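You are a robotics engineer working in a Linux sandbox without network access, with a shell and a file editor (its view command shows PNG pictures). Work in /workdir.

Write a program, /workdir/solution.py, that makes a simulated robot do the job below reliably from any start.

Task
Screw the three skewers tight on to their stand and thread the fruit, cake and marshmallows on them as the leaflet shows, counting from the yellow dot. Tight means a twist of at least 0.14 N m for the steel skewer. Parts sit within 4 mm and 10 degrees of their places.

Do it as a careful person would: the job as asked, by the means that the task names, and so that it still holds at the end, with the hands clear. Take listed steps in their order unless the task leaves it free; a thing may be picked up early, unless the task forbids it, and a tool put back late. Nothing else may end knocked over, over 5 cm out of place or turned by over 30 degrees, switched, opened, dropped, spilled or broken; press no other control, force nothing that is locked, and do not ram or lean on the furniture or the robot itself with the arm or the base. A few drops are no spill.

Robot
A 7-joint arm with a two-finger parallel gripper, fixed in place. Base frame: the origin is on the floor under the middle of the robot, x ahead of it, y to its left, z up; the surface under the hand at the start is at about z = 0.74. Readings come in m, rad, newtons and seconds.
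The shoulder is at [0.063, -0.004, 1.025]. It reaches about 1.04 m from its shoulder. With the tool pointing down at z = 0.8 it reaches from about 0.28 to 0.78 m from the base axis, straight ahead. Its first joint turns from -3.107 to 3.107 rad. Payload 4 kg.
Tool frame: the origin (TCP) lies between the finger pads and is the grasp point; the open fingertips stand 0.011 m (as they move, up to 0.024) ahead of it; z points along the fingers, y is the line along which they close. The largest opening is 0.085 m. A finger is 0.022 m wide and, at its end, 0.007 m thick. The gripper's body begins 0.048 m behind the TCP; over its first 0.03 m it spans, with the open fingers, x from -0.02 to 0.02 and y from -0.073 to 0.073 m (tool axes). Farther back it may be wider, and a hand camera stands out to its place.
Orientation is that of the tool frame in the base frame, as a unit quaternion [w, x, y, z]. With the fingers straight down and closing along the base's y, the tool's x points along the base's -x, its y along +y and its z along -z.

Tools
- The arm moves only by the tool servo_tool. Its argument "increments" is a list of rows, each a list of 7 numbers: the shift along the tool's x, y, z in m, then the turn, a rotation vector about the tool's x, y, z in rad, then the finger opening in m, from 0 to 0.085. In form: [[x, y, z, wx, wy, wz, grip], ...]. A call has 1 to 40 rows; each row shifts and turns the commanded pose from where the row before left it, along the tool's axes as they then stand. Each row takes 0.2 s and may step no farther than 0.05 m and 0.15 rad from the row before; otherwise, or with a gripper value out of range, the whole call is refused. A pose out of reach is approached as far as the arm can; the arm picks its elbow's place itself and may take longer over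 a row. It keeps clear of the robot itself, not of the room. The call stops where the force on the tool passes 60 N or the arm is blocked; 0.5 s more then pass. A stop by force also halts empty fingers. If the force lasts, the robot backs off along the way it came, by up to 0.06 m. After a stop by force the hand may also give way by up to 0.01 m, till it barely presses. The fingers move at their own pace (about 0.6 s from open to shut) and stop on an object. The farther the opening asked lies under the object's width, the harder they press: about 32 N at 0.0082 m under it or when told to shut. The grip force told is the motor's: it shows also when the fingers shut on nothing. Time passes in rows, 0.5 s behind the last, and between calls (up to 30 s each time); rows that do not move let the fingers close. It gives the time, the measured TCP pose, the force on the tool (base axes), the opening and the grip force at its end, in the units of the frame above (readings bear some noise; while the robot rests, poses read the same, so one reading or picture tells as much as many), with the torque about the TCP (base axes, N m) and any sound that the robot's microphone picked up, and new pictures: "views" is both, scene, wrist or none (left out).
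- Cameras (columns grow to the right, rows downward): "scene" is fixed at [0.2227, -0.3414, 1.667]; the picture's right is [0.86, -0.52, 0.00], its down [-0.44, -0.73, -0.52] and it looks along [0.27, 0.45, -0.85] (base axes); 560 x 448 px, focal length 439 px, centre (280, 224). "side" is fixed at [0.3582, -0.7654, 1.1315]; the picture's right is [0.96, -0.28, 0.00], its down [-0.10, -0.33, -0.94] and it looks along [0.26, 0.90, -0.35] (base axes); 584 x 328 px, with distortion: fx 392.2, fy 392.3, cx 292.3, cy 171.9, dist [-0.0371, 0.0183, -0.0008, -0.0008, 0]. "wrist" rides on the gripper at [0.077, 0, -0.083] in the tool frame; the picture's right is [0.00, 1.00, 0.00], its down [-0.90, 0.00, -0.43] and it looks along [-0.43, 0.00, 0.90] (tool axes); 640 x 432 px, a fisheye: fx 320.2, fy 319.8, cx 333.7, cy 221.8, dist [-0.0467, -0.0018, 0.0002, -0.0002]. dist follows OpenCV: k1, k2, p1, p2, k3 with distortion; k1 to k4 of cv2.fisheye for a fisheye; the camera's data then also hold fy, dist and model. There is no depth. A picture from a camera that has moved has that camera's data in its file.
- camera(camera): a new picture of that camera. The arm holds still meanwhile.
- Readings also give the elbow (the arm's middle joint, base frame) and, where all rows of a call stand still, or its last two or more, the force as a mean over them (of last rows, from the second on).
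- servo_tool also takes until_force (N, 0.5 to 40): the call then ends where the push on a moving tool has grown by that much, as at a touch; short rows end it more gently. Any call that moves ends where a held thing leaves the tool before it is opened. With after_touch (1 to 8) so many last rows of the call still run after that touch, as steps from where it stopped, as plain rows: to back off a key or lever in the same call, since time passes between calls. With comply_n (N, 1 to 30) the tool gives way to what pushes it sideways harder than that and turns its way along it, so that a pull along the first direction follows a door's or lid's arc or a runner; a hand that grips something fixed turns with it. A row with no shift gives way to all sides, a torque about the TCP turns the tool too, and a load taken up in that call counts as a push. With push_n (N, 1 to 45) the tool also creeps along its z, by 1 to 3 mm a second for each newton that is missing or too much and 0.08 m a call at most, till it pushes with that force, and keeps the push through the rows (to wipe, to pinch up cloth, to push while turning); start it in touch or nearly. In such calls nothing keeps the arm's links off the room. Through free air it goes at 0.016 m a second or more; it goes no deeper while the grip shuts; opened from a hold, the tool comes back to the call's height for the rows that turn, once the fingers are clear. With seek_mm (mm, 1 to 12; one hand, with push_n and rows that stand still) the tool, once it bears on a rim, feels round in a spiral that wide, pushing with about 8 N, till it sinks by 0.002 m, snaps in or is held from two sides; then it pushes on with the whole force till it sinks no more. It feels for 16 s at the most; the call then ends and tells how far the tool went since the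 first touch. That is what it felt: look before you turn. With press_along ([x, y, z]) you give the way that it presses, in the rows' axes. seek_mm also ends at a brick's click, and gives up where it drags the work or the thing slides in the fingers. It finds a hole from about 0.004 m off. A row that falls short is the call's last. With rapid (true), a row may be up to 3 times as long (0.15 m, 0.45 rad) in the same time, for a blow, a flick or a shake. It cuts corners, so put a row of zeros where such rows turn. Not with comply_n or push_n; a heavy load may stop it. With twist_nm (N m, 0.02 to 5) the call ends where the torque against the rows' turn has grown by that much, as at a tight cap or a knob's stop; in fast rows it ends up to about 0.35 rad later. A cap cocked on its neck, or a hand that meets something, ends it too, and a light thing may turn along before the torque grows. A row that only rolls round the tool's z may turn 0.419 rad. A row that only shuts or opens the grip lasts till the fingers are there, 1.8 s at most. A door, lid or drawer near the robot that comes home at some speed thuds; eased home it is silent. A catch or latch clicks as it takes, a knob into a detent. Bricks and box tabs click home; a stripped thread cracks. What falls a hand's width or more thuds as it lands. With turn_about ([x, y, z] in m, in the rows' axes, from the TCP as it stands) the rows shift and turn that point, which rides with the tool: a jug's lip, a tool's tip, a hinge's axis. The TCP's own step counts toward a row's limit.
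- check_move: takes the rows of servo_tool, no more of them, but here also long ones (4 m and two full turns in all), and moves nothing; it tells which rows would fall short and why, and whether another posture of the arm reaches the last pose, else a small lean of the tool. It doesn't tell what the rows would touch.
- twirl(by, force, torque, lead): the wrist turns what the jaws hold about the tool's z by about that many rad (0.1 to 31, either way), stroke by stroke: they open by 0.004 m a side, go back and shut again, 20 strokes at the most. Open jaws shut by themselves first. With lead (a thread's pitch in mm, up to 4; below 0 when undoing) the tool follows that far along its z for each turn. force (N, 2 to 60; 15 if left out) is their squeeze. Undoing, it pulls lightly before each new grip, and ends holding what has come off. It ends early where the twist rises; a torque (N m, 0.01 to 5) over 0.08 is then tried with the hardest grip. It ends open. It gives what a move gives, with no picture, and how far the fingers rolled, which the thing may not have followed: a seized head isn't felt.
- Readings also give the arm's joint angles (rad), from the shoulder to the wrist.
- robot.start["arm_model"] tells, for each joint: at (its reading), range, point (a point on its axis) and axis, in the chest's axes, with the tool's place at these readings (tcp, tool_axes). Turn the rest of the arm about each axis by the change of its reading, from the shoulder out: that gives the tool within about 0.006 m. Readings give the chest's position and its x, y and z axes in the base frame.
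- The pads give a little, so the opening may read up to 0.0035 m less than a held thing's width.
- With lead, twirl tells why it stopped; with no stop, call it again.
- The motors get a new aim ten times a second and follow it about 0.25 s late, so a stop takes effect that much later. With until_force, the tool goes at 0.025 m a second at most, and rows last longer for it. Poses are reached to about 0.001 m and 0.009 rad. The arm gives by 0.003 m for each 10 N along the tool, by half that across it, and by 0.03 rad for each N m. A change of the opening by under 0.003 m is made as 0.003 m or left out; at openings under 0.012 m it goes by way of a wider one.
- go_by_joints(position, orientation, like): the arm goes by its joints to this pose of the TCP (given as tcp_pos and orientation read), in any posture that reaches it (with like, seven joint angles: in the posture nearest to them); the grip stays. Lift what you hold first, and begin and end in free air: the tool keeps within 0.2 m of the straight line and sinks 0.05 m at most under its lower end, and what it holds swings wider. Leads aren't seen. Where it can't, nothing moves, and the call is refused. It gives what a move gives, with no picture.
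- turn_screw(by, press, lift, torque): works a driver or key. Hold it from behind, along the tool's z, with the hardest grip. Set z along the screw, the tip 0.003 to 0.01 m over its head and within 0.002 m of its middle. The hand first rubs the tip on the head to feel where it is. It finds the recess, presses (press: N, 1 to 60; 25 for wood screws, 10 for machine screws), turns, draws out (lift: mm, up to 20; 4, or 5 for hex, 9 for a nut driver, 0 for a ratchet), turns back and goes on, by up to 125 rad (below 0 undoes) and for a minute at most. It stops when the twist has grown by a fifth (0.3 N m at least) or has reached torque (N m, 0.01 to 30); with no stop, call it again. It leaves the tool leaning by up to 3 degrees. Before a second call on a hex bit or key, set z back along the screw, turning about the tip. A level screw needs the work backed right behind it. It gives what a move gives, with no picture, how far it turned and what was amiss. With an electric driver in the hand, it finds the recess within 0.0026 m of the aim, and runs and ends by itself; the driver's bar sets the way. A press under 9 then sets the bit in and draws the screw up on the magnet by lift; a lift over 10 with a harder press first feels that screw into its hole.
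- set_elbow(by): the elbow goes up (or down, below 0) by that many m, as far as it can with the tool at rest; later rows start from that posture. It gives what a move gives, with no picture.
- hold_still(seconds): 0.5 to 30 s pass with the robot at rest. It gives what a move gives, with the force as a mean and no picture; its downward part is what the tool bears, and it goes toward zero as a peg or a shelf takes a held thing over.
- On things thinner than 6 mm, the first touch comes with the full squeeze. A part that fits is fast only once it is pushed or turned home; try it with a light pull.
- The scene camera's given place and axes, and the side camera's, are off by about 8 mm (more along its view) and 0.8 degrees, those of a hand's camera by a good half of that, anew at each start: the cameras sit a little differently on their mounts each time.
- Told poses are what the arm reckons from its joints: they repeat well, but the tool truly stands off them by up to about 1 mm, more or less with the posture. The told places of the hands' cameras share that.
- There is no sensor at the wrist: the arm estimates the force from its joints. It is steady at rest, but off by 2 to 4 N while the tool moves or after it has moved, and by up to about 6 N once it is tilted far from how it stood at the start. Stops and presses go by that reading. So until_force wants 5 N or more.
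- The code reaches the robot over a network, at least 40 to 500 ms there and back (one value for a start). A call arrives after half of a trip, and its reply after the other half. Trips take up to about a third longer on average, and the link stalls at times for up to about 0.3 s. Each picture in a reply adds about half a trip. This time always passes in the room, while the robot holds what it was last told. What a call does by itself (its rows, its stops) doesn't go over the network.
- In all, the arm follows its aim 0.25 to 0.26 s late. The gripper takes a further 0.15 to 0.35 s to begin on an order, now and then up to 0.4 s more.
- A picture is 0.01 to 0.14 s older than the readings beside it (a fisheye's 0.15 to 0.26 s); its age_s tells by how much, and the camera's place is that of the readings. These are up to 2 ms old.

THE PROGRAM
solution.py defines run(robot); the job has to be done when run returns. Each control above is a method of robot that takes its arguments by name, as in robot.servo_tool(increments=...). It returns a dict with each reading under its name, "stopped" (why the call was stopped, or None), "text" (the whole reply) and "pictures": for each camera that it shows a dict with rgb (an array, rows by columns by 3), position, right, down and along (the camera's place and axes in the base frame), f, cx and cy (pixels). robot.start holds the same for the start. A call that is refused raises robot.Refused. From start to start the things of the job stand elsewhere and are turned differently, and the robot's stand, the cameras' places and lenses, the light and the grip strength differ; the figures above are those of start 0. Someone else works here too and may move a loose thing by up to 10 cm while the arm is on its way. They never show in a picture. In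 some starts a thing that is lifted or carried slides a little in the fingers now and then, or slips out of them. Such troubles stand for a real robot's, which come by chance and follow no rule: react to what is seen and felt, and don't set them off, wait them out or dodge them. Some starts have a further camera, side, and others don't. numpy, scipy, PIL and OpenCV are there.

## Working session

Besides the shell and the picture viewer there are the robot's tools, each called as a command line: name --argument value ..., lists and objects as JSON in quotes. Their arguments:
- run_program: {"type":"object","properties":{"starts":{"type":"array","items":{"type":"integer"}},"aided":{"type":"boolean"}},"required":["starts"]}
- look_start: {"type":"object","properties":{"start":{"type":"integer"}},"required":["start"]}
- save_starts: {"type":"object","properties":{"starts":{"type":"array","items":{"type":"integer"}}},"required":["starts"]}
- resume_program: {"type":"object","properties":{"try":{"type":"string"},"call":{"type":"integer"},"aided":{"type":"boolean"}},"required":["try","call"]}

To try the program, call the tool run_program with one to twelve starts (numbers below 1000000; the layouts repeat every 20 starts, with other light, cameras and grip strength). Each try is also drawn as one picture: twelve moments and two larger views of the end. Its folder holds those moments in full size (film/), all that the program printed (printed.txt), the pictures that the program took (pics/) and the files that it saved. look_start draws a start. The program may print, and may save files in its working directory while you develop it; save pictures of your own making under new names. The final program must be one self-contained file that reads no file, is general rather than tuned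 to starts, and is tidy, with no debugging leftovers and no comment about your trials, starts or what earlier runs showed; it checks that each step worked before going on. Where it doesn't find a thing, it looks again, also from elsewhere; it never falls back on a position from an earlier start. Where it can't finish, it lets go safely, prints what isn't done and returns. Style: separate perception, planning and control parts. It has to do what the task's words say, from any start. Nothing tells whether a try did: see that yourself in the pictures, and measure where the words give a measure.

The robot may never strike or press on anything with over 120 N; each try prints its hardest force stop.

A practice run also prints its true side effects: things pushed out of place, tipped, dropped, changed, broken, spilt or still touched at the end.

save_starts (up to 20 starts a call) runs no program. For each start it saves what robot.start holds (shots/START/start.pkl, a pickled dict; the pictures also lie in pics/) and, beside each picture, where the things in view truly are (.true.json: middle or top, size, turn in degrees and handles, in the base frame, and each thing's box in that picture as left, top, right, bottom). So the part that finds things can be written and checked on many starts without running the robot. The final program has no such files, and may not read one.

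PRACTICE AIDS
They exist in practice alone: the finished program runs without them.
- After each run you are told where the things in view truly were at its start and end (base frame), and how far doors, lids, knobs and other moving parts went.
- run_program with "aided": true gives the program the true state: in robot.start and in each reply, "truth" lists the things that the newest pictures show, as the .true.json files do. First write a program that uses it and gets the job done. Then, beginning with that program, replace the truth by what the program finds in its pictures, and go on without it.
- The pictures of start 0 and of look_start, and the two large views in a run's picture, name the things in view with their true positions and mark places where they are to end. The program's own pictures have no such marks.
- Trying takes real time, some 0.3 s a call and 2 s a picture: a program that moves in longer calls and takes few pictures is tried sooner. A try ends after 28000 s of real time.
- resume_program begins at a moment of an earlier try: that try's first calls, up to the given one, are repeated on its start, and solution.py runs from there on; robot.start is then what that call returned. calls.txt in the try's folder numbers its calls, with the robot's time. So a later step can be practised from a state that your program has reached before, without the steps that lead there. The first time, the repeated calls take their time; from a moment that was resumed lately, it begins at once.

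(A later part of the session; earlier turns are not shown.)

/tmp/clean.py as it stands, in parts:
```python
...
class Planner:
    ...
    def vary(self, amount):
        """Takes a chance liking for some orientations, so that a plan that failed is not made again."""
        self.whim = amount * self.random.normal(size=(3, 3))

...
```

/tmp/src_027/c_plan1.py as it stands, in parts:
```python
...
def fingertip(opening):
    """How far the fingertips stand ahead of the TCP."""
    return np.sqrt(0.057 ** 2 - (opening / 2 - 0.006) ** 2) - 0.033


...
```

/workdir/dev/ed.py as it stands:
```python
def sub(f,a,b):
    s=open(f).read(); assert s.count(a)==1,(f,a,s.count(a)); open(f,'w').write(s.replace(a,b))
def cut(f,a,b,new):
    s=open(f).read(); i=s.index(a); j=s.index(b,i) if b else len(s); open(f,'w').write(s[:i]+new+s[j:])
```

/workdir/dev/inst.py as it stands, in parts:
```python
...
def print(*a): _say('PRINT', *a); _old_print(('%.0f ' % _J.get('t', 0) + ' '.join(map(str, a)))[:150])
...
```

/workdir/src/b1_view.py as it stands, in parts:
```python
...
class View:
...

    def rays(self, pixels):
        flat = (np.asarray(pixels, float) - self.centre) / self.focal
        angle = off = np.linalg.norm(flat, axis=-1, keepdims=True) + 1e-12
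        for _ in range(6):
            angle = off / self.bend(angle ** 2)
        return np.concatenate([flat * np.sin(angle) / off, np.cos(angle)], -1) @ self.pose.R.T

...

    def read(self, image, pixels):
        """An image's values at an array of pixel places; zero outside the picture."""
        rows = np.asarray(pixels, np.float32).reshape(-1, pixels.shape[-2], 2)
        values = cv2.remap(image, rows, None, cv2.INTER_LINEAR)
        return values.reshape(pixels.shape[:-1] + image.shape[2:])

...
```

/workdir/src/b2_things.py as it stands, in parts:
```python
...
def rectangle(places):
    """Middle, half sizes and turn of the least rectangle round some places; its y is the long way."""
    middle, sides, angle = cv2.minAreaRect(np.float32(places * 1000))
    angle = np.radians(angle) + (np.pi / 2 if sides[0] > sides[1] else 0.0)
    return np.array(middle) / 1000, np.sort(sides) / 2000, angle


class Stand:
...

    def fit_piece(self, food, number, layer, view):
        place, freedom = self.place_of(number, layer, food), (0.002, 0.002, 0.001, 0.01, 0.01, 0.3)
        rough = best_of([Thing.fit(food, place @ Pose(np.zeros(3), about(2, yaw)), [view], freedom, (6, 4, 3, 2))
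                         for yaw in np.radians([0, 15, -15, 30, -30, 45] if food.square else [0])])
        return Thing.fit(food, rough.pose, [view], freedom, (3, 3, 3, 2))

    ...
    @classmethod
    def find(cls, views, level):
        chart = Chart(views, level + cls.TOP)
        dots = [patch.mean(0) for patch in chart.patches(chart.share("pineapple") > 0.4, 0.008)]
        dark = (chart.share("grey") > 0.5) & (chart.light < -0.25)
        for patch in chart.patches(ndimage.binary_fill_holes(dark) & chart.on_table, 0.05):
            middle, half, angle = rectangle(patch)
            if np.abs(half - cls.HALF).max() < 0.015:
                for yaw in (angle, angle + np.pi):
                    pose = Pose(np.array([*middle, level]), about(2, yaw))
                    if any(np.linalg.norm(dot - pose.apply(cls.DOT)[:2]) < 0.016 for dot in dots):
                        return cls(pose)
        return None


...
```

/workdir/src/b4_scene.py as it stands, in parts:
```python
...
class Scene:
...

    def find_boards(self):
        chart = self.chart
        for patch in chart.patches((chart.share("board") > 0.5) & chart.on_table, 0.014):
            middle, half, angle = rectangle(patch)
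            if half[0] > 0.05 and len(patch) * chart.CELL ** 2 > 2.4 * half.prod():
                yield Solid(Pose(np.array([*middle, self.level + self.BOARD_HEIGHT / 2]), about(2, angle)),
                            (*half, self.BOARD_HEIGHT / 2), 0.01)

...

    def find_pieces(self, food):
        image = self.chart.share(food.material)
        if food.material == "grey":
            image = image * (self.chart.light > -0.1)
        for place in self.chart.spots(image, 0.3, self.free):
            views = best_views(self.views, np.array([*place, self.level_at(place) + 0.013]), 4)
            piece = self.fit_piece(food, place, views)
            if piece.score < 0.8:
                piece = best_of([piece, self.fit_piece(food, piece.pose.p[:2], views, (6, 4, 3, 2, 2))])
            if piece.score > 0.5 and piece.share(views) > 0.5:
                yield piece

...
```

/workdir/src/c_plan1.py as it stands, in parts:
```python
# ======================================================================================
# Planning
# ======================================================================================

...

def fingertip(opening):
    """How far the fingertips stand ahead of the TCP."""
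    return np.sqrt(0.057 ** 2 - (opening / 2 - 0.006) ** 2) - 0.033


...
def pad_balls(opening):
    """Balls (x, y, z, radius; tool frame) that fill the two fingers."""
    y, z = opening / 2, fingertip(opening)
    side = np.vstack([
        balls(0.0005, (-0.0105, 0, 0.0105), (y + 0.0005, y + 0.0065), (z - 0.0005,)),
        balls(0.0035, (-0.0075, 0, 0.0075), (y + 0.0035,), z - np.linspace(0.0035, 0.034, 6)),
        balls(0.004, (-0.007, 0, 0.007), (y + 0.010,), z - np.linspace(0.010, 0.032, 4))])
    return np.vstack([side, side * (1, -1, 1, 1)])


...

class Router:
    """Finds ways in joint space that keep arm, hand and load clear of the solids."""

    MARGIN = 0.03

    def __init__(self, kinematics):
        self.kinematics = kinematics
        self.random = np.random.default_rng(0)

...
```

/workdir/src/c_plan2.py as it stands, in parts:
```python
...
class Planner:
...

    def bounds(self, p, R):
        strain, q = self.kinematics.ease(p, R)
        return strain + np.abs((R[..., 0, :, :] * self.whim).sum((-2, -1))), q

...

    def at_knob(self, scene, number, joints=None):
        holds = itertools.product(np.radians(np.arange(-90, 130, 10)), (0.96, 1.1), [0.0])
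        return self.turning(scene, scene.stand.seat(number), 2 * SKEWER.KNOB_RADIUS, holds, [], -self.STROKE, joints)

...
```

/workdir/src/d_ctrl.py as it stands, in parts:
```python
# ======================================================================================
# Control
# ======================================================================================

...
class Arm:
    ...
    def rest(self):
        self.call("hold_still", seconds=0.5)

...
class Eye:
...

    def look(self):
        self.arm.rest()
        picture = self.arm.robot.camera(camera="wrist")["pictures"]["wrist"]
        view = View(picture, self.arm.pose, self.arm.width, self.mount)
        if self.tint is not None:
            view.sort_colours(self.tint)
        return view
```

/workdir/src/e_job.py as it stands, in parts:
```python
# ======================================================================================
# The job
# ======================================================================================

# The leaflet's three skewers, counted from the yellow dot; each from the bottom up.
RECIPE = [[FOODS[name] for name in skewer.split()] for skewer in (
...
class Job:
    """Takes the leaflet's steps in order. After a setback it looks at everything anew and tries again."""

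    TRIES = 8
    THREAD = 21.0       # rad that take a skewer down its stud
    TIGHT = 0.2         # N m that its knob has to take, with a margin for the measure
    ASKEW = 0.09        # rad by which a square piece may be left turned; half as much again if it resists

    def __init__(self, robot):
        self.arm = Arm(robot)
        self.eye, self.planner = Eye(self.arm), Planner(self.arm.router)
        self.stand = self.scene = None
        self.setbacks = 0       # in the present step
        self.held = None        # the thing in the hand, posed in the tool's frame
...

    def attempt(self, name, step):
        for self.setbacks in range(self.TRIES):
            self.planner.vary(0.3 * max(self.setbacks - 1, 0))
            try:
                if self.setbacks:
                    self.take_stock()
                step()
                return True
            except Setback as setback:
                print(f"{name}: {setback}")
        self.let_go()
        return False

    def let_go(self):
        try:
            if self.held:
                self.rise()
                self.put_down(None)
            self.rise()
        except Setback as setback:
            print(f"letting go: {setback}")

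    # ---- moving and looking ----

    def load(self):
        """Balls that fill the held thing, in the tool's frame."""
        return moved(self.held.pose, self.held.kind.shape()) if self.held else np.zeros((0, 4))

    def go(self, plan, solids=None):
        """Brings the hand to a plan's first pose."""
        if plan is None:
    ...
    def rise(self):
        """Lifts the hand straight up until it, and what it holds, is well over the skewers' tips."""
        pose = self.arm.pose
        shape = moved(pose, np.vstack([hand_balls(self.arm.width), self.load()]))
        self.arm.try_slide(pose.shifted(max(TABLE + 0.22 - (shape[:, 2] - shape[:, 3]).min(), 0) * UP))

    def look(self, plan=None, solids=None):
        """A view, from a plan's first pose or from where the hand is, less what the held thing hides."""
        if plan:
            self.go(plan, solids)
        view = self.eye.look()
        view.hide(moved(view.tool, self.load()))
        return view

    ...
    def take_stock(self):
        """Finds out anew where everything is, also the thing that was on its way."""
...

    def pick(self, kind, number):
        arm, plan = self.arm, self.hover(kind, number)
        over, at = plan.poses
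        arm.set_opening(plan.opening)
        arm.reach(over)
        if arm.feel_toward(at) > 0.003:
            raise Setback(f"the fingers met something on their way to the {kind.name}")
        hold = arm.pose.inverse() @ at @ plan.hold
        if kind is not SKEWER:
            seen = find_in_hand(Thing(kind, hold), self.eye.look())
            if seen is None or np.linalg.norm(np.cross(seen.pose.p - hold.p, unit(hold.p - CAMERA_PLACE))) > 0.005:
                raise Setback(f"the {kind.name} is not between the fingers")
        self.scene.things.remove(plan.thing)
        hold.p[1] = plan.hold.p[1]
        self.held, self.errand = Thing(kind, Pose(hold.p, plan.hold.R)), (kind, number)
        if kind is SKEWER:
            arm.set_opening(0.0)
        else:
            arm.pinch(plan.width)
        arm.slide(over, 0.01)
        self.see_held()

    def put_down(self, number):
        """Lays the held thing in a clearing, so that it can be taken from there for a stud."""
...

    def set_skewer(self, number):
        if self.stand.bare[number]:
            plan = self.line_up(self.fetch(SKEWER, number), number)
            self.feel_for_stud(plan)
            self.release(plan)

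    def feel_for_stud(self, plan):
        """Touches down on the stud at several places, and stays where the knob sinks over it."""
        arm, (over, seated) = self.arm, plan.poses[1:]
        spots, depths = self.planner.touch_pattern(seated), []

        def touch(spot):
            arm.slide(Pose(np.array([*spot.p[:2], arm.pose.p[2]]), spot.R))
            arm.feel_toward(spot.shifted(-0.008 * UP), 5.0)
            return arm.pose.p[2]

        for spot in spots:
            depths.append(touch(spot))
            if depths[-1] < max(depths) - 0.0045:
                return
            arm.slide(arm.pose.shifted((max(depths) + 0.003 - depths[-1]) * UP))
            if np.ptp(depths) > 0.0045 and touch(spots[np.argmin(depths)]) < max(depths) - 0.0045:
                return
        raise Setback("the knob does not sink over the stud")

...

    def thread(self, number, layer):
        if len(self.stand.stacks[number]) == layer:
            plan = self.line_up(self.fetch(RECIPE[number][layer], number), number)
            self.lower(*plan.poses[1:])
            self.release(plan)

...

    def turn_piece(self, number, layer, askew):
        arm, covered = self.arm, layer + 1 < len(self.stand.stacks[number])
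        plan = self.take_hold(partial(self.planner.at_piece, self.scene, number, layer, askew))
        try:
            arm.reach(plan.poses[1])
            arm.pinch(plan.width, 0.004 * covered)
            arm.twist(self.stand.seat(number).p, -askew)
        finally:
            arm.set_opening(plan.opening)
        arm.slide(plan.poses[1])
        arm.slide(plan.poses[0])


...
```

```bash
cd /workdir && cat dev/ed.py && grep -n "rays(\|on_level" src/*.py && rm -rf /tmp/src_030 && cp -r src /tmp/src_030 && python3 - <<'E'
exec(open('dev/ed.py').read())
s=open('src/b1_view.py').read()
a=s.index('    def rays(self, pixels):'); b=s.index('    def read(self, image, pixels):')
open('dev/unused_rays.txt','w').write(s[a:b])
open('src/b1_view.py','w').write(s[:a]+s[b:])
s=open('src/e_job.py').read()
def rep(a,b):
    global s
    assert s.count(a)==1,a
    s=s.replace(a,b)
rep("arm, (over, seated) = self.arm, plan.poses[1:]","arm, seated = self.arm, plan.poses[-1]")
rep('''        for self.setbacks in range(self.TRIES):
            self.planner.vary(0.3 * max(self.setbacks - 1, 0))
            try:
                if self.setbacks:
                    self.take_stock()
                step()
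                return True
            except Setback as setback:
''','''        for setbacks in range(self.TRIES):
            self.setbacks = setbacks
            self.planner.vary(0.3 * max(setbacks - 1, 0))
            try:
                if setbacks:
                    self.take_stock()
                step()
                return True
            except self.TROUBLES as setback:
''')
rep('''        except Setback as setback:
            print(f"letting go: {setback}")''','''        except self.TROUBLES as setback:
            print(f"letting go: {setback}")''')
rep('''    TRIES = 8
''','''    TRIES = 8
    TROUBLES = (Setback, ValueError, cv2.error)     # the last two come of pictures that show nothing to fit
''')
open('src/e_job.py','w').write(s)
E
grep -n "rays" src/*.py; tail -c 200 src/a_geom.py | cat -A | tail -4; for f in src/*.py; do echo $f $(tail -c 3 $f | xxd -p) $(head -c 20 $f | head -1); done
```

```text
def sub(f,a,b):
    s=open(f).read(); assert s.count(a)==1,(f,a,s.count(a)); open(f,'w').write(s.replace(a,b))
def cut(f,a,b,new):
    s=open(f).read(); i=s.index(a); j=s.index(b,i) if b else len(s); open(f,'w').write(s[:i]+new+s[j:])
src/b1_view.py:64:    def rays(self, pixels):
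src/b1_view.py:71:    def on_level(self, pixels, z):
src/b1_view.py:72:        rays = self.rays(pixels)
src/c_plan1.py:39:        q4, q3 = np.broadcast_arrays(np.arccos(np.clip(cos4, -1, 1)), self.SWIVELS)
src/b2_things.py:203:    """Moves the stand to where the views' rays to its dot meet; gives the mount's error, roughly."""
src/c_plan1.py:39:        q4, q3 = np.broadcast_arrays(np.arccos(np.clip(cos4, -1, 1)), self.SWIVELS)
src/c_plan1.py:176:        """Splits a sweep until the TCP neither strays nor sinks much within a leg."""
src/c_plan1.py:178:        strays = np.linalg.norm(tcp - np.linspace(tcp[0], tcp[-1], len(tcp)), axis=1).max()
src/c_plan1.py:180:        if strays < 0.12 and sinks < 0.025:
    centres = p[..., None, :] + shape[:, :3] @ np.swapaxes(R, -1, -2)$
    return gap(centres, shape[:, 3], solids, enough)$
$
$
src/a_geom.py """Screw three skewe
src/b1_view.py # ==================
src/b2_things.py class Chart:
src/b3_food.py def rounded(radius,
src/b4_scene.py @dataclass(eq=False)
src/c_plan1.py # ==================
src/c_plan2.py PAD_HALF = 0.011
src/d_ctrl.py # ==================
src/e_job.py # ==================bash: xxd: command not found
bash: xxd: command not found
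bash: xxd: command not found
bash: xxd: command not found
bash: xxd: command not found
bash: xxd: command not found
bash: xxd: command not found
bash: xxd: command not found
bash: xxd: command not found
```

```bash
cd /workdir && python3 - <<'E'
exec(open('dev/ed.py').read())
# the hand's shape belongs with the geometry: perception and planning both use it
s=open('src/c_plan1.py').read()
a=s.index('def fingertip(opening):'); b=s.index('class Router:')
hand=s[a:b]; open('src/c_plan1.py','w').write(s[:a]+s[b:])
sub('src/c_plan2.py','PAD_HALF = 0.011\nCAMERA_PLACE = np.array([0.077, 0.0, -0.083])\n\n\n','')
g=open('src/a_geom.py').read()
g+='''# ---- the hand's shape, in the tool's frame ----

PAD_HALF = 0.011
CAMERA_PLACE = np.array([0.077, 0.0, -0.083])


'''+hand
open('src/a_geom.py','w').write(g)
sub('src/a_geom.py','"""Balls (x, y, z, radius; tool frame) that fill the two fingers."""','"""Balls that fill the two fingers."""')
s=open('src/b2_things.py').read()
open('src/b2_things.py','w').write('''# ======================================================================================
# Perception: the stand, the parts, and the scene that they make up
# ======================================================================================

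'''+s)
sub('src/c_plan1.py','# Planning\n','# Planning: postures, routes, grips and viewpoints\n')
sub('src/d_ctrl.py','# Control\n','# Control: the arm, the jaws and the camera\n')
f='src/e_job.py'
cut(f,'    def let_go(self):','    # ---- moving and looking ----','''    def let_go(self):
        """Lays down what the hand holds, and lifts the hand clear."""
        for _ in range(3):
            try:
                self.rise()
                if self.held:
                    self.put_down(None)
                    self.rise()
                return
            except self.TROUBLES as setback:
                print(f"letting go: {setback}")
                self.planner.vary(0.5)

''')
sub(f,'    def attempt(self, name, step):\n','    def attempt(self, name, step):\n        """Tells whether a step could be done; each new try plans a little differently."""\n')
sub(f,'    def pick(self, kind, number):\n','    def pick(self, kind, number):\n        """Grips a thing of a kind, lifts it, and makes sure of it."""\n')
sub(f,'    def set_skewer(self, number):\n','    def set_skewer(self, number):\n        """Fetches a skewer and stands it on a stud."""\n')
sub(f,'    def thread(self, number, layer):\n','    def thread(self, number, layer):\n        """Fetches the piece that comes next on a skewer and threads it on."""\n')
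sub(f,'    def turn_piece(self, number, layer, askew):\n','    def turn_piece(self, number, layer, askew):\n        """Pinches a piece where it sits in its stack, and turns it back by an angle."""\n')
sub('src/d_ctrl.py','    def look(self):\n','    def look(self):\n        """A view from where the hand is, taken once it has come to rest."""\n')
sub('src/b2_things.py','    def fit_piece(self, food, number, layer, view):\n','    def fit_piece(self, food, number, layer, view):\n        """The piece at a place in a stack, as a view shows it."""\n')
sub('src/b2_things.py','    def find(cls, views, level):\n','    def find(cls, views, level):\n        """Looks for a dark patch of the stand\'s size with the yellow dot in a corner."""\n')
sub('src/b4_scene.py','    def find_pieces(self, food):\n','    def find_pieces(self, food):\n        """Fits a piece to each spot of its colour."""\n')
sub('src/b4_scene.py','    def find_boards(self):\n','    def find_boards(self):\n        """Gives a solid for each wooden rectangle."""\n')
sub('src/c_plan2.py','    def at_knob(self, scene, number, joints=None):\n','    def at_knob(self, scene, number, joints=None):\n        """Poses for a tightening stroke on a skewer\'s knob."""\n')
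sub('src/c_plan2.py','    def bounds(self, p, R):\n','    def bounds(self, p, R):\n        """The least that paths of tool poses can cost, and the postures along them."""\n')
E
cat src/[a-e]*.py > solution.py && python3 -c "
import solution; print('ok', len(open('solution.py').read().split('\n')))" && awk 'length>120' solution.py | wc -l; python3 - <<'E'
import re
s=open('/workdir/solution.py').read()
print(re.findall(r'\n{4,}',s), [m.start() for m in re.finditer(r'[^\n]\n{1,2}(class|def|@\w+)\b',s) if not s[s.rfind('\n',0,m.start()+1)+1:].startswith('@')][:10], repr(s[-40:]))
for m in re.finditer(r'[^\n]\n{1,2}(class|def|@\w+)\b',s):
    l=s[s.rfind('\n',0,m.start()+1)+1:m.start()+1]
    if not l.startswith('@'): print(repr(l[:60]))
E
md5sum solution.py
```

```text
ok 2204
0
[] [20126, 52578, 80079] '\n\n\ndef run(robot):\n    Job(robot).run()\n'
'# =========================================================='
'# =========================================================='
'# =========================================================='
e94243df514b42be516f81e2fea9ab3f  solution.py
```

run_program --starts '[100,101,102,103,104,105,106,107,108,109]'

```text
start 100: the program ran to its end; ended at 2030 s after 1188 calls; force stops 0; side effects: none; picture: runs/031_start100/film.png
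truly, at the start (base frame, m): cake cube middle [0.469, 0.501, 0.753], turned -101.0 degrees; cored strawberry middle [0.461, 0.331, 0.754], turned 178.0 degrees; marshmallow middle [0.762, 0.425, 0.753], turned -11.0 degrees; pineapple chunk middle [0.722, -0.044, 0.75], turned -49.0 degrees; melon round middle [0.617, -0.009, 0.755], turned 3.0 degrees; pineapple chunk middle [0.475, 0.015, 0.75], turned 82.0 degrees; cake cube middle [0.498, 0.257, 0.753], turned 128.0 degrees; melon round middle [0.468, 0.084, 0.751], turned -33.0 degrees; marshmallow middle [0.617, 0.308, 0.753], turned 176.0 degrees; cored strawberry middle [0.518, 0.564, 0.754], turned 80.0 degrees; melon round middle [0.491, -0.125, 0.751], turned 60.0 degrees; marshmallow middle [0.463, 0.397, 0.753], turned 141.0 degrees; cake cube middle [0.527, 0.428, 0.765], turned -4.0 degrees; cored strawberry middle [0.698, 0.253, 0.754], turned -166.0 degrees; pineapple chunk middle [0.549, 0.001, 0.755], turned 180.0 degrees; steel skewer middle [0.762, 0.071, 0.749], turned -8.0 degrees
truly, at the end (base frame, m): cake cube middle [0.585, 0.151, 0.809], turned 178.0 degrees; cored strawberry middle [0.585, 0.07, 0.864], turned 147.0 degrees; marshmallow middle [0.585, 0.23, 0.843], turned -39.0 degrees; pineapple chunk middle [0.584, 0.071, 0.888], turned 0.0 degrees; melon round middle [0.585, 0.231, 0.887], turned 97.0 degrees; pineapple chunk middle [0.585, 0.23, 0.866], turned 90.0 degrees; cake cube middle [0.584, 0.071, 0.837], turned 88.0 degrees; melon round middle [0.585, 0.07, 0.787], turned 59.0 degrees; marshmallow middle [0.585, 0.151, 0.857], turned -83.0 degrees; cored strawberry middle [0.585, 0.231, 0.816], turned 22.0 degrees; melon round middle [0.585, 0.15, 0.833], turned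 76.0 degrees; marshmallow middle [0.584, 0.07, 0.811], turned 174.0 degrees; cake cube middle [0.585, 0.23, 0.789], turned -89.0 degrees; cored strawberry middle [0.585, 0.151, 0.884], turned -142.0 degrees; pineapple chunk middle [0.585, 0.151, 0.786], turned -89.0 degrees; steel skewer middle [0.585, 0.15, 0.837], turned 164.0 degrees
thread the cake on skewer 1: the piece sticks on the skewer
thread the melon on skewer 1: the melon is not in the hand
All three skewers are screwed on and threaded.

start 101: the program ran to its end; ended at 2263 s after 1238 calls; force stops 0; side effects: none; picture: runs/031_start101/film.png
truly, at the start (base frame, m): cake cube middle [0.48, 0.159, 0.753], turned 150.0 degrees; cored strawberry middle [0.468, -0.03, 0.754], turned 69.0 degrees; marshmallow middle [0.697, 0.271, 0.765], turned -100.0 degrees; pineapple chunk middle [0.471, -0.119, 0.75], turned -126.0 degrees; melon round middle [0.702, -0.07, 0.751], turned -85.0 degrees; pineapple chunk middle [0.542, -0.526, 0.75], turned -141.0 degrees; cake cube middle [0.593, 0.077, 0.765], turned 81.0 degrees; melon round middle [0.566, -0.384, 0.763], turned 71.0 degrees; marshmallow middle [0.574, 0.338, 0.753], turned -32.0 degrees; cored strawberry middle [0.64, 0.04, 0.754], turned -142.0 degrees; melon round middle [0.478, -0.349, 0.751], turned -64.0 degrees; marshmallow middle [0.701, 0.052, 0.753], turned 167.0 degrees; cake cube middle [0.649, 0.296, 0.753], turned -86.0 degrees; cored strawberry middle [0.5, 0.104, 0.754], turned 117.0 degrees; pineapple chunk middle [0.689, -0.369, 0.75], turned -43.0 degrees; steel skewer middle [0.489, -0.19, 0.749], turned 132.0 degrees
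truly, at the end (base frame, m): cake cube middle [0.584, -0.099, 0.809], turned -179.0 degrees; cored strawberry middle [0.584, -0.02, 0.816], turned -9.0 degrees; marshmallow middle [0.585, -0.02, 0.843], turned -117.0 degrees; pineapple chunk middle [0.585, -0.02, 0.866], turned -88.0 degrees; melon round middle [0.584, -0.021, 0.887], turned -85.0 degrees; pineapple chunk middle [0.584, -0.101, 0.786], turned -92.0 degrees; cake cube middle [0.585, -0.021, 0.789], turned 5.0 degrees; melon round middle [0.583, -0.18, 0.787], turned 103.0 degrees; marshmallow middle [0.584, -0.181, 0.811], turned -62.0 degrees; cored strawberry middle [0.585, -0.1, 0.884], turned -83.0 degrees; melon round middle [0.584, -0.1, 0.833], turned -33.0 degrees; marshmallow middle [0.585, -0.1, 0.857], turned -113.0 degrees; cake cube middle [0.584, -0.18, 0.837], turned 175.0 degrees; cored strawberry middle [0.584, -0.181, 0.864], turned 103.0 degrees; pineapple chunk middle [0.584, -0.18, 0.888], turned -1.0 degrees; steel skewer middle [0.585, -0.02, 0.837], turned 117.0 degrees
All three skewers are screwed on and threaded.

start 102: the program ran to its end; ended at 2266 s after 1278 calls; force stops 0; side effects: none; picture: runs/031_start102/film.png
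truly, at the start (base frame, m): cake cube middle [0.47, 0.449, 0.753], turned -27.0 degrees; cored strawberry middle [0.64, 0.659, 0.754], turned 17.0 degrees; marshmallow middle [0.664, 0.48, 0.765], turned -149.0 degrees; pineapple chunk middle [0.543, -0.145, 0.762], turned 172.0 degrees; melon round middle [0.717, 0.113, 0.751], turned 61.0 degrees; pineapple chunk middle [0.461, -0.05, 0.75], turned -25.0 degrees; cake cube middle [0.732, 0.328, 0.753], turned -85.0 degrees; melon round middle [0.671, -0.223, 0.751], turned -90.0 degrees; marshmallow middle [0.539, 0.451, 0.765], turned -92.0 degrees; cored strawberry middle [0.734, 0.277, 0.754], turned -73.0 degrees; melon round middle [0.459, 0.047, 0.751], turned 135.0 degrees; marshmallow middle [0.752, 0.572, 0.753], turned 115.0 degrees; cake cube middle [0.473, 0.237, 0.753], turned -111.0 degrees; cored strawberry middle [0.677, 0.175, 0.754], turned 29.0 degrees; pineapple chunk middle [0.764, -0.204, 0.75], turned -168.0 degrees; steel skewer middle [0.823, -0.012, 0.749], turned 43.0 degrees
truly, at the end (base frame, m): cake cube middle [0.585, 0.279, 0.789], turned -91.0 degrees; cored strawberry middle [0.586, 0.2, 0.884], turned -41.0 degrees; marshmallow middle [0.585, 0.279, 0.843], turned -163.0 degrees; pineapple chunk middle [0.586, 0.28, 0.866], turned -180.0 degrees; melon round middle [0.586, 0.199, 0.833], turned 25.0 degrees; pineapple chunk middle [0.585, 0.12, 0.888], turned 0.0 degrees; cake cube middle [0.584, 0.12, 0.837], turned -94.0 degrees; melon round middle [0.584, 0.12, 0.787], turned -30.0 degrees; marshmallow middle [0.585, 0.121, 0.811], turned -89.0 degrees; cored strawberry middle [0.585, 0.28, 0.816], turned -105.0 degrees; melon round middle [0.585, 0.28, 0.887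], turned 153.0 degrees; marshmallow middle [0.586, 0.2, 0.857], turned 68.0 degrees; cake cube middle [0.586, 0.199, 0.809], turned -176.0 degrees; cored strawberry middle [0.585, 0.12, 0.864], turned 31.0 degrees; pineapple chunk middle [0.585, 0.199, 0.786], turned -179.0 degrees; steel skewer middle [0.585, 0.12, 0.837], turned 163.0 degrees
set skewer 1 on its stud: the skewer is not in the hand
set skewer 3 on its stud: go_by_joints was refused: it found no way there; nothing moved
All three skewers are screwed on and threaded.

start 103: the program ran to its end; ended at 2470 s after 1305 calls; force stops 0; side effects: none; picture: runs/031_start103/film.png
truly, at the start (base frame, m): cake cube middle [0.564, 0.473, 0.765], turned 158.0 degrees; cored strawberry middle [0.693, 0.158, 0.754], turned -109.0 degrees; marshmallow middle [0.747, 0.165, 0.753], turned -10.0 degrees; pineapple chunk middle [0.712, -0.087, 0.75], turned 11.0 degrees; melon round middle [0.459, -0.017, 0.751], turned 19.0 degrees; pineapple chunk middle [0.535, -0.38, 0.75], turned 65.0 degrees; cake cube middle [0.471, 0.194, 0.753], turned 20.0 degrees; melon round middle [0.476, -0.111, 0.751], turned 73.0 degrees; marshmallow middle [0.495, 0.25, 0.753], turned -9.0 degrees; cored strawberry middle [0.674, 0.106, 0.754], turned 164.0 degrees; melon round middle [0.635, -0.457, 0.751], turned -96.0 degrees; marshmallow middle [0.51, 0.415, 0.765], turned 65.0 degrees; cake cube middle [0.73, 0.095, 0.753], turned 178.0 degrees; cored strawberry middle [0.651, 0.289, 0.754], turned 175.0 degrees; pineapple chunk middle [0.789, -0.182, 0.75], turned -51.0 degrees; steel skewer middle [0.712, -0.406, 0.749], turned 179.0 degrees
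truly, at the end (base frame, m): cake cube middle [0.584, 0.13, 0.789], turned 89.0 degrees; cored strawberry middle [0.585, 0.13, 0.816], turned -63.0 degrees; marshmallow middle [0.586, 0.13, 0.843], turned 2.0 degrees; pineapple chunk middle [0.586, 0.13, 0.866], turned 2.0 degrees; melon round middle [0.586, 0.13, 0.887], turned 27.0 degrees; pineapple chunk middle [0.586, 0.051, 0.786], turned 91.0 degrees; cake cube middle [0.585, 0.051, 0.809], turned -87.0 degrees; melon round middle [0.585, 0.05, 0.833], turned 28.0 degrees; marshmallow middle [0.585, 0.051, 0.857], turned -82.0 degrees; cored strawberry middle [0.586, -0.029, 0.864], turned 135.0 degrees; melon round middle [0.585, -0.031, 0.787], turned -22.0 degrees; marshmallow middle [0.585, -0.029, 0.811], turned 52.0 degrees; cake cube middle [0.584, -0.029, 0.837], turned 178.0 degrees; cored strawberry middle [0.585, 0.051, 0.884], turned -167.0 degrees; pineapple chunk middle [0.585, -0.03, 0.888], turned -89.0 degrees; steel skewer middle [0.585, 0.05, 0.837], turned 152.0 degrees
All three skewers are screwed on and threaded.

start 104: the program ran to its end; ended at 1988 s after 1152 calls; force stops 0; side effects: none; picture: runs/031_start104/film.png
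truly, at the start (base frame, m): cake cube middle [0.707, 0.293, 0.754], turned -164.0 degrees; cored strawberry middle [0.58, 0.371, 0.754], turned 75.0 degrees; marshmallow middle [0.733, 0.213, 0.753], turned -47.0 degrees; pineapple chunk middle [0.852, -0.156, 0.75], turned -129.0 degrees; melon round middle [0.588, -0.092, 0.763], turned 111.0 degrees; pineapple chunk middle [0.529, 0.11, 0.75], turned 44.0 degrees; cake cube middle [0.793, 0.485, 0.765], turned 165.0 degrees; melon round middle [0.727, -0.302, 0.751], turned -131.0 degrees; marshmallow middle [0.524, 0.27, 0.753], turned -45.0 degrees; cored strawberry middle [0.719, 0.58, 0.754], turned -53.0 degrees; melon round middle [0.78, 0.059, 0.751], turned -144.0 degrees; marshmallow middle [0.758, 0.165, 0.753], turned 87.0 degrees; cake cube middle [0.549, 0.527, 0.753], turned -128.0 degrees; cored strawberry middle [0.529, 0.452, 0.754], turned -34.0 degrees; pineapple chunk middle [0.601, -0.257, 0.75], turned 31.0 degrees; steel skewer middle [0.728, 0.077, 0.749], turned 87.0 degrees
truly, at the end (base frame, m): cake cube middle [0.635, 0.07, 0.837], turned 93.0 degrees; cored strawberry middle [0.635, 0.15, 0.884], turned -88.0 degrees; marshmallow middle [0.634, 0.15, 0.857], turned -116.0 degrees; pineapple chunk middle [0.634, 0.07, 0.888], turned -90.0 degrees; melon round middle [0.635, 0.149, 0.833], turned 112.0 degrees; pineapple chunk middle [0.633, 0.23, 0.866], turned 1.0 degrees; cake cube middle [0.635, 0.149, 0.809], turned 91.0 degrees; melon round middle [0.635, 0.07, 0.787], turned -101.0 degrees; marshmallow middle [0.636, 0.07, 0.811], turned -94.0 degrees; cored strawberry middle [0.634, 0.071, 0.864], turned -38.0 degrees; melon round middle [0.634, 0.23, 0.887], turned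 -142.0 degrees; marshmallow middle [0.634, 0.23, 0.843], turned 149.0 degrees; cake cube middle [0.635, 0.23, 0.789], turned 180.0 degrees; cored strawberry middle [0.635, 0.23, 0.816], turned -42.0 degrees; pineapple chunk middle [0.634, 0.151, 0.786], turned 90.0 degrees; steel skewer middle [0.634, 0.23, 0.837], turned 178.0 degrees
thread the marshmallow on skewer 3: things are no longer where they were seen
All three skewers are screwed on and threaded.

start 105: the program ran to its end; ended at 2083 s after 1089 calls; force stops 0; side effects: none; picture: runs/031_start105/film.png
truly, at the start (base frame, m): cake cube middle [0.637, 0.404, 0.765], turned 83.0 degrees; cored strawberry middle [0.671, 0.244, 0.754], turned 178.0 degrees; marshmallow middle [0.757, 0.248, 0.753], turned 124.0 degrees; pineapple chunk middle [0.531, -0.334, 0.75], turned -70.0 degrees; melon round middle [0.466, 0.114, 0.751], turned 83.0 degrees; pineapple chunk middle [0.458, -0.229, 0.75], turned -150.0 degrees; cake cube middle [0.731, 0.348, 0.753], turned 177.0 degrees; melon round middle [0.743, 0.133, 0.751], turned 124.0 degrees; marshmallow middle [0.467, 0.309, 0.753], turned -110.0 degrees; cored strawberry middle [0.746, 0.502, 0.754], turned 0.0 degrees; melon round middle [0.528, -0.244, 0.763], turned 82.0 degrees; marshmallow middle [0.694, 0.531, 0.753], turned 35.0 degrees; cake cube middle [0.471, 0.485, 0.753], turned -107.0 degrees; cored strawberry middle [0.469, 0.366, 0.754], turned 140.0 degrees; pineapple chunk middle [0.584, -0.173, 0.762], turned 8.0 degrees; steel skewer middle [0.755, -0.181, 0.749], turned 53.0 degrees
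truly, at the end (base frame, m): cake cube middle [0.585, 0.101, 0.809], turned -1.0 degrees; cored strawberry middle [0.584, 0.101, 0.884], turned 120.0 degrees; marshmallow middle [0.584, 0.18, 0.843], turned 112.0 degrees; pineapple chunk middle [0.585, 0.181, 0.866], turned 1.0 degrees; melon round middle [0.585, 0.18, 0.887], turned 83.0 degrees; pineapple chunk middle [0.585, 0.021, 0.888], turned 179.0 degrees; cake cube middle [0.585, 0.021, 0.837], turned -178.0 degrees; melon round middle [0.585, 0.1, 0.833], turned 122.0 degrees; marshmallow middle [0.586, 0.02, 0.811], turned -109.0 degrees; cored strawberry middle [0.585, 0.02, 0.864], turned -29.0 degrees; melon round middle [0.584, 0.021, 0.787], turned 169.0 degrees; marshmallow middle [0.585, 0.101, 0.857], turned -2.0 degrees; cake cube middle [0.585, 0.181, 0.789], turned 176.0 degrees; cored strawberry middle [0.585, 0.18, 0.816], turned 142.0 degrees; pineapple chunk middle [0.585, 0.101, 0.786], turned -1.0 degrees; steel skewer middle [0.585, 0.02, 0.837], turned -116.0 degrees
All three skewers are screwed on and threaded.

start 106: the program ran to its end; ended at 1986 s after 1119 calls; force stops 0; side effects: none; picture: runs/031_start106/film.png
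truly, at the start (base frame, m): cake cube middle [0.47, 0.296, 0.753], turned -33.0 degrees; cored strawberry middle [0.707, 0.551, 0.754], turned 39.0 degrees; marshmallow middle [0.55, 0.33, 0.765], turned -167.0 degrees; pineapple chunk middle [0.619, -0.234, 0.75], turned 158.0 degrees; melon round middle [0.555, -0.036, 0.763], turned 175.0 degrees; pineapple chunk middle [0.472, -0.162, 0.75], turned 131.0 degrees; cake cube middle [0.533, 0.55, 0.753], turned 173.0 degrees; melon round middle [0.534, -0.251, 0.751], turned -60.0 degrees; marshmallow middle [0.476, 0.375, 0.753], turned 107.0 degrees; cored strawberry middle [0.507, 0.439, 0.757], turned 173.0 degrees; melon round middle [0.789, -0.227, 0.751], turned 70.0 degrees; marshmallow middle [0.531, 0.495, 0.765], turned -94.0 degrees; cake cube middle [0.777, 0.502, 0.753], turned -76.0 degrees; cored strawberry middle [0.606, 0.429, 0.766], turned -93.0 degrees; pineapple chunk middle [0.707, 0.006, 0.75], turned 139.0 degrees; steel skewer middle [0.699, 0.166, 0.749], turned -85.0 degrees
truly, at the end (base frame, m): cake cube middle [0.584, 0.07, 0.837], turned 1.0 degrees; cored strawberry middle [0.584, 0.071, 0.864], turned -5.0 degrees; marshmallow middle [0.583, 0.07, 0.811], turned -153.0 degrees; pineapple chunk middle [0.583, 0.07, 0.888], turned 87.0 degrees; melon round middle [0.584, 0.23, 0.887], turned -169.0 degrees; pineapple chunk middle [0.584, 0.23, 0.866], turned 179.0 degrees; cake cube middle [0.584, 0.149, 0.809], turned 89.0 degrees; melon round middle [0.585, 0.151, 0.833], turned -33.0 degrees; marshmallow middle [0.583, 0.15, 0.857], turned 52.0 degrees; cored strawberry middle [0.584, 0.15, 0.884], turned 159.0 degrees; melon round middle [0.583, 0.071, 0.787], turned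 149.0 degrees; marshmallow middle [0.585, 0.231, 0.843], turned -139.0 degrees; cake cube middle [0.584, 0.231, 0.789], turned -90.0 degrees; cored strawberry middle [0.585, 0.23, 0.816], turned -118.0 degrees; pineapple chunk middle [0.584, 0.151, 0.786], turned 87.0 degrees; steel skewer middle [0.585, 0.23, 0.837], turned 166.0 degrees
thread the strawberry on skewer 2: the strawberry is not in the hand
All three skewers are screwed on and threaded.

start 107: the program ran to its end; ended at 2218 s after 1207 calls; force stops 0; side effects: none; picture: runs/031_start107/film.png
truly, at the start (base frame, m): cake cube middle [0.491, 0.349, 0.754], turned -68.0 degrees; cored strawberry middle [0.691, 0.15, 0.754], turned -173.0 degrees; marshmallow middle [0.753, 0.427, 0.753], turned -166.0 degrees; pineapple chunk middle [0.567, -0.294, 0.762], turned 130.0 degrees; melon round middle [0.751, -0.326, 0.751], turned -142.0 degrees; pineapple chunk middle [0.564, -0.175, 0.762], turned 3.0 degrees; cake cube middle [0.748, 0.227, 0.754], turned -106.0 degrees; melon round middle [0.761, 0.027, 0.751], turned 125.0 degrees; marshmallow middle [0.495, 0.445, 0.753], turned 103.0 degrees; cored strawberry middle [0.645, 0.467, 0.754], turned -126.0 degrees; melon round middle [0.658, -0.343, 0.751], turned -150.0 degrees; marshmallow middle [0.483, 0.279, 0.753], turned -142.0 degrees; cake cube middle [0.467, 0.19, 0.753], turned -95.0 degrees; cored strawberry middle [0.672, 0.307, 0.766], turned 41.0 degrees; pineapple chunk middle [0.526, -0.381, 0.75], turned 5.0 degrees; steel skewer middle [0.731, -0.073, 0.749], turned -127.0 degrees
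truly, at the end (base frame, m): cake cube middle [0.583, 0.05, 0.809], turned 90.0 degrees; cored strawberry middle [0.584, 0.05, 0.884], turned -150.0 degrees; marshmallow middle [0.583, 0.129, 0.843], turned 167.0 degrees; pineapple chunk middle [0.584, 0.05, 0.786], turned -174.0 degrees; melon round middle [0.584, -0.03, 0.787], turned -82.0 degrees; pineapple chunk middle [0.583, 0.13, 0.866], turned 1.0 degrees; cake cube middle [0.584, -0.03, 0.837], turned -89.0 degrees; melon round middle [0.583, 0.131, 0.887], turned 137.0 degrees; marshmallow middle [0.585, -0.03, 0.811], turned 90.0 degrees; cored strawberry middle [0.584, -0.03, 0.864], turned -169.0 degrees; melon round middle [0.584, 0.05, 0.833], turned -120.0 degrees; marshmallow middle [0.584, 0.05, 0.857], turned -152.0 degrees; cake cube middle [0.584, 0.13, 0.789], turned 178.0 degrees; cored strawberry middle [0.584, 0.13, 0.816], turned -2.0 degrees; pineapple chunk middle [0.584, -0.03, 0.888], turned 0.0 degrees; steel skewer middle [0.584, -0.03, 0.837], turned -145.0 degrees
thread the melon on skewer 2: the melon is not between the fingers
All three skewers are screwed on and threaded.

start 108: the program ran to its end; ended at 1841 s after 1071 calls; force stops 0; side effects: none; picture: runs/031_start108/film.png
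truly, at the start (base frame, m): cake cube middle [0.476, 0.136, 0.753], turned -168.0 degrees; cored strawberry middle [0.694, 0.116, 0.754], turned -124.0 degrees; marshmallow middle [0.494, 0.321, 0.753], turned 132.0 degrees; pineapple chunk middle [0.53, -0.413, 0.75], turned -22.0 degrees; melon round middle [0.482, -0.203, 0.751], turned 24.0 degrees; pineapple chunk middle [0.62, -0.16, 0.755], turned -20.0 degrees; cake cube middle [0.675, 0.423, 0.753], turned 75.0 degrees; melon round middle [0.727, 0.001, 0.751], turned -167.0 degrees; marshmallow middle [0.77, 0.36, 0.753], turned -153.0 degrees; cored strawberry middle [0.751, 0.222, 0.754], turned -20.0 degrees; melon round middle [0.703, -0.214, 0.751], turned -13.0 degrees; marshmallow middle [0.486, 0.266, 0.753], turned -153.0 degrees; cake cube middle [0.508, 0.406, 0.753], turned 115.0 degrees; cored strawberry middle [0.567, 0.211, 0.766], turned -179.0 degrees; pineapple chunk middle [0.769, -0.42, 0.75], turned -109.0 degrees; steel skewer middle [0.44, -0.082, 0.749], turned 76.0 degrees
truly, at the end (base frame, m): cake cube middle [0.584, -0.081, 0.837], turned 90.0 degrees; cored strawberry middle [0.585, 0.0, 0.884], turned -123.0 degrees; marshmallow middle [0.585, 0.001, 0.857], turned 113.0 degrees; pineapple chunk middle [0.585, 0.08, 0.866], turned 90.0 degrees; melon round middle [0.585, 0.0, 0.833], turned 38.0 degrees; pineapple chunk middle [0.584, -0.08, 0.888], turned 1.0 degrees; cake cube middle [0.585, -0.001, 0.809], turned 88.0 degrees; melon round middle [0.585, 0.081, 0.887], turned -166.0 degrees; marshmallow middle [0.585, 0.08, 0.843], turned 162.0 degrees; cored strawberry middle [0.584, -0.08, 0.864], turned -32.0 degrees; melon round middle [0.585, -0.079, 0.787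], turned -47.0 degrees; marshmallow middle [0.584, -0.081, 0.811], turned -118.0 degrees; cake cube middle [0.585, 0.08, 0.789], turned -2.0 degrees; cored strawberry middle [0.586, 0.081, 0.816], turned -43.0 degrees; pineapple chunk middle [0.585, 0.0, 0.786], turned -85.0 degrees; steel skewer middle [0.585, 0.08, 0.837], turned 152.0 degrees
All three skewers are screwed on and threaded.

start 109: the program ran to its end; ended at 2576 s after 1245 calls; force stops 0; side effects: none; picture: runs/031_start109/film.png
truly, at the start (base frame, m): cake cube middle [0.716, 0.105, 0.753], turned 154.0 degrees; cored strawberry middle [0.667, 0.329, 0.766], turned 122.0 degrees; marshmallow middle [0.63, 0.406, 0.753], turned 85.0 degrees; pineapple chunk middle [0.449, -0.033, 0.75], turned -134.0 degrees; melon round middle [0.751, -0.206, 0.751], turned 34.0 degrees; pineapple chunk middle [0.654, -0.27, 0.762], turned 122.0 degrees; cake cube middle [0.697, 0.045, 0.753], turned -112.0 degrees; melon round middle [0.465, -0.251, 0.751], turned -2.0 degrees; marshmallow middle [0.484, 0.123, 0.753], turned -152.0 degrees; cored strawberry middle [0.559, 0.229, 0.766], turned -127.0 degrees; melon round middle [0.574, -0.403, 0.751], turned 161.0 degrees; marshmallow middle [0.75, 0.325, 0.753], turned 35.0 degrees; cake cube middle [0.513, 0.41, 0.753], turned 89.0 degrees; cored strawberry middle [0.682, -0.018, 0.754], turned 92.0 degrees; pineapple chunk middle [0.588, -0.248, 0.762], turned 52.0 degrees; steel skewer middle [0.757, -0.025, 0.749], turned -88.0 degrees
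truly, at the end (base frame, m): cake cube middle [0.585, 0.08, 0.789], turned 90.0 degrees; cored strawberry middle [0.585, 0.081, 0.816], turned 80.0 degrees; marshmallow middle [0.585, 0.079, 0.843], turned 31.0 degrees; pineapple chunk middle [0.585, -0.08, 0.888], turned -90.0 degrees; melon round middle [0.585, -0.001, 0.833], turned 49.0 degrees; pineapple chunk middle [0.585, 0.08, 0.866], turned 179.0 degrees; cake cube middle [0.585, -0.081, 0.837], turned -90.0 degrees; melon round middle [0.585, -0.081, 0.787], turned 96.0 degrees; marshmallow middle [0.585, -0.001, 0.857], turned -137.0 degrees; cored strawberry middle [0.585, -0.081, 0.864], turned -157.0 degrees; melon round middle [0.585, 0.081, 0.887], turned 128.0 degrees; marshmallow middle [0.585, -0.08, 0.811], turned 35.0 degrees; cake cube middle [0.584, 0.0, 0.809], turned 91.0 degrees; cored strawberry middle [0.584, 0.0, 0.884], turned 78.0 degrees; pineapple chunk middle [0.584, 0.0, 0.786], turned 92.0 degrees; steel skewer middle [0.585, 0.0, 0.837], turned -144.0 degrees
set skewer 1 on its stud: the skewer is not in the hand
thread the cake on skewer 3: things are no longer where they were seen
thread the melon on skewer 1: the melon is not in the hand
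All three skewers are screwed on and threaded.
```

```bash
cd /workdir; md5sum solution.py runs/031_start100/solution.py; ls runs/031_start100 runs/031_start100/film; ls runs/031_start100/pics | tail -4; ls runs/031_start100/pics | wc -l; head -5 runs/031_start100/calls.txt | cut -c1-250; cat dev/mont.py; du -sh runs; df -h /workdir | tail -1
```

```text
e94243df514b42be516f81e2fea9ab3f  solution.py
e94243df514b42be516f81e2fea9ab3f  runs/031_start100/solution.py
runs/031_start100:
calls.txt
film
film.png
pics
printed.txt
solution.py

runs/031_start100/film:
00_0s.png
01_46s.png
02_99s.png
03_143s.png
04_284s.png
05_393s.png
06_673s.png
07_979s.png
08_1213s.png
09_1417s.png
10_1743s.png
11_2030s.png
993_wrist.json
993_wrist.png
999_wrist.json
999_wrist.png
384
1 9.1 s go_by_joints
2 10.2 s hold_still
3 10.3 s camera
4 12.8 s go_by_joints
5 13.9 s hold_still
import sys,cv2,numpy as np
# mont.py out cols scale files...
out,cols,sc=sys.argv[1],int(sys.argv[2]),float(sys.argv[3])
ims=[]
for f in sys.argv[4:]:
    crop=None
    if ':' in f:
        f,c=f.split(':');crop=list(map(int,c.split(',')))
    im=cv2.imread(f)
    if crop: im=im[crop[1]:crop[3],crop[0]:crop[2]]
    im=cv2.resize(im,None,fx=sc,fy=sc,interpolation=cv2.INTER_CUBIC if sc>1 else cv2.INTER_AREA)
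    cv2.putText(im,f.split('/')[-1][:-4],(3,14),0,0.5,(0,255,255),1)
    ims.append(im)
H=max(i.shape[0] for i in ims);W=max(i.shape[1] for i in ims)
rows=(len(ims)+cols-1)//cols
M=np.zeros((H*rows,W*cols,3),np.uint8)
for k,i in enumerate(ims):
    r,c=divmod(k,cols);M[r*H:r*H+i.shape[0],c*W:c*W+i.shape[1]]=i
cv2.imwrite('/workdir/v/'+out+'.png',M)
3.6G	runs
/dev/vda        252G  5.0G   77G   7% /
```

```bash
cd /workdir && ls -l --time-style=full-iso runs/031_start*/film.png runs/031_start100/solution.py | awk '{print $7, $9}'; python3 - <<'E'
import cv2,glob,numpy as np,re
ims=[]
for s in range(100,110):
    fs=sorted(glob.glob(f'runs/031_start{s}/pics/*_wrist.png'),key=lambda f:int(re.search(r'(\d+)_wrist',f)[1]))
    im=cv2.imread(fs[-3])[0:330,60:600]; cv2.putText(im,str(s),(5,20),0,0.7,(0,255,255),2); ims.append(im)
ims+= [ims[0]*0]*2
cv2.imwrite('v/a.png',np.vstack([np.hstack(ims[k:k+3]) for k in range(0,12,3)]))
E
```

```text
00:00:00.000000000 runs/031_start100/film.png
06:17:43.751847750 runs/031_start100/solution.py
00:00:00.000000000 runs/031_start101/film.png
00:00:00.000000000 runs/031_start102/film.png
00:00:00.000000000 runs/031_start103/film.png
00:00:00.000000000 runs/031_start104/film.png
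00:00:00.000000000 runs/031_start105/film.png
00:00:00.000000000 runs/031_start106/film.png
00:00:00.000000000 runs/031_start107/film.png
00:00:00.000000000 runs/031_start108/film.png
00:00:00.000000000 runs/031_start109/film.png
```

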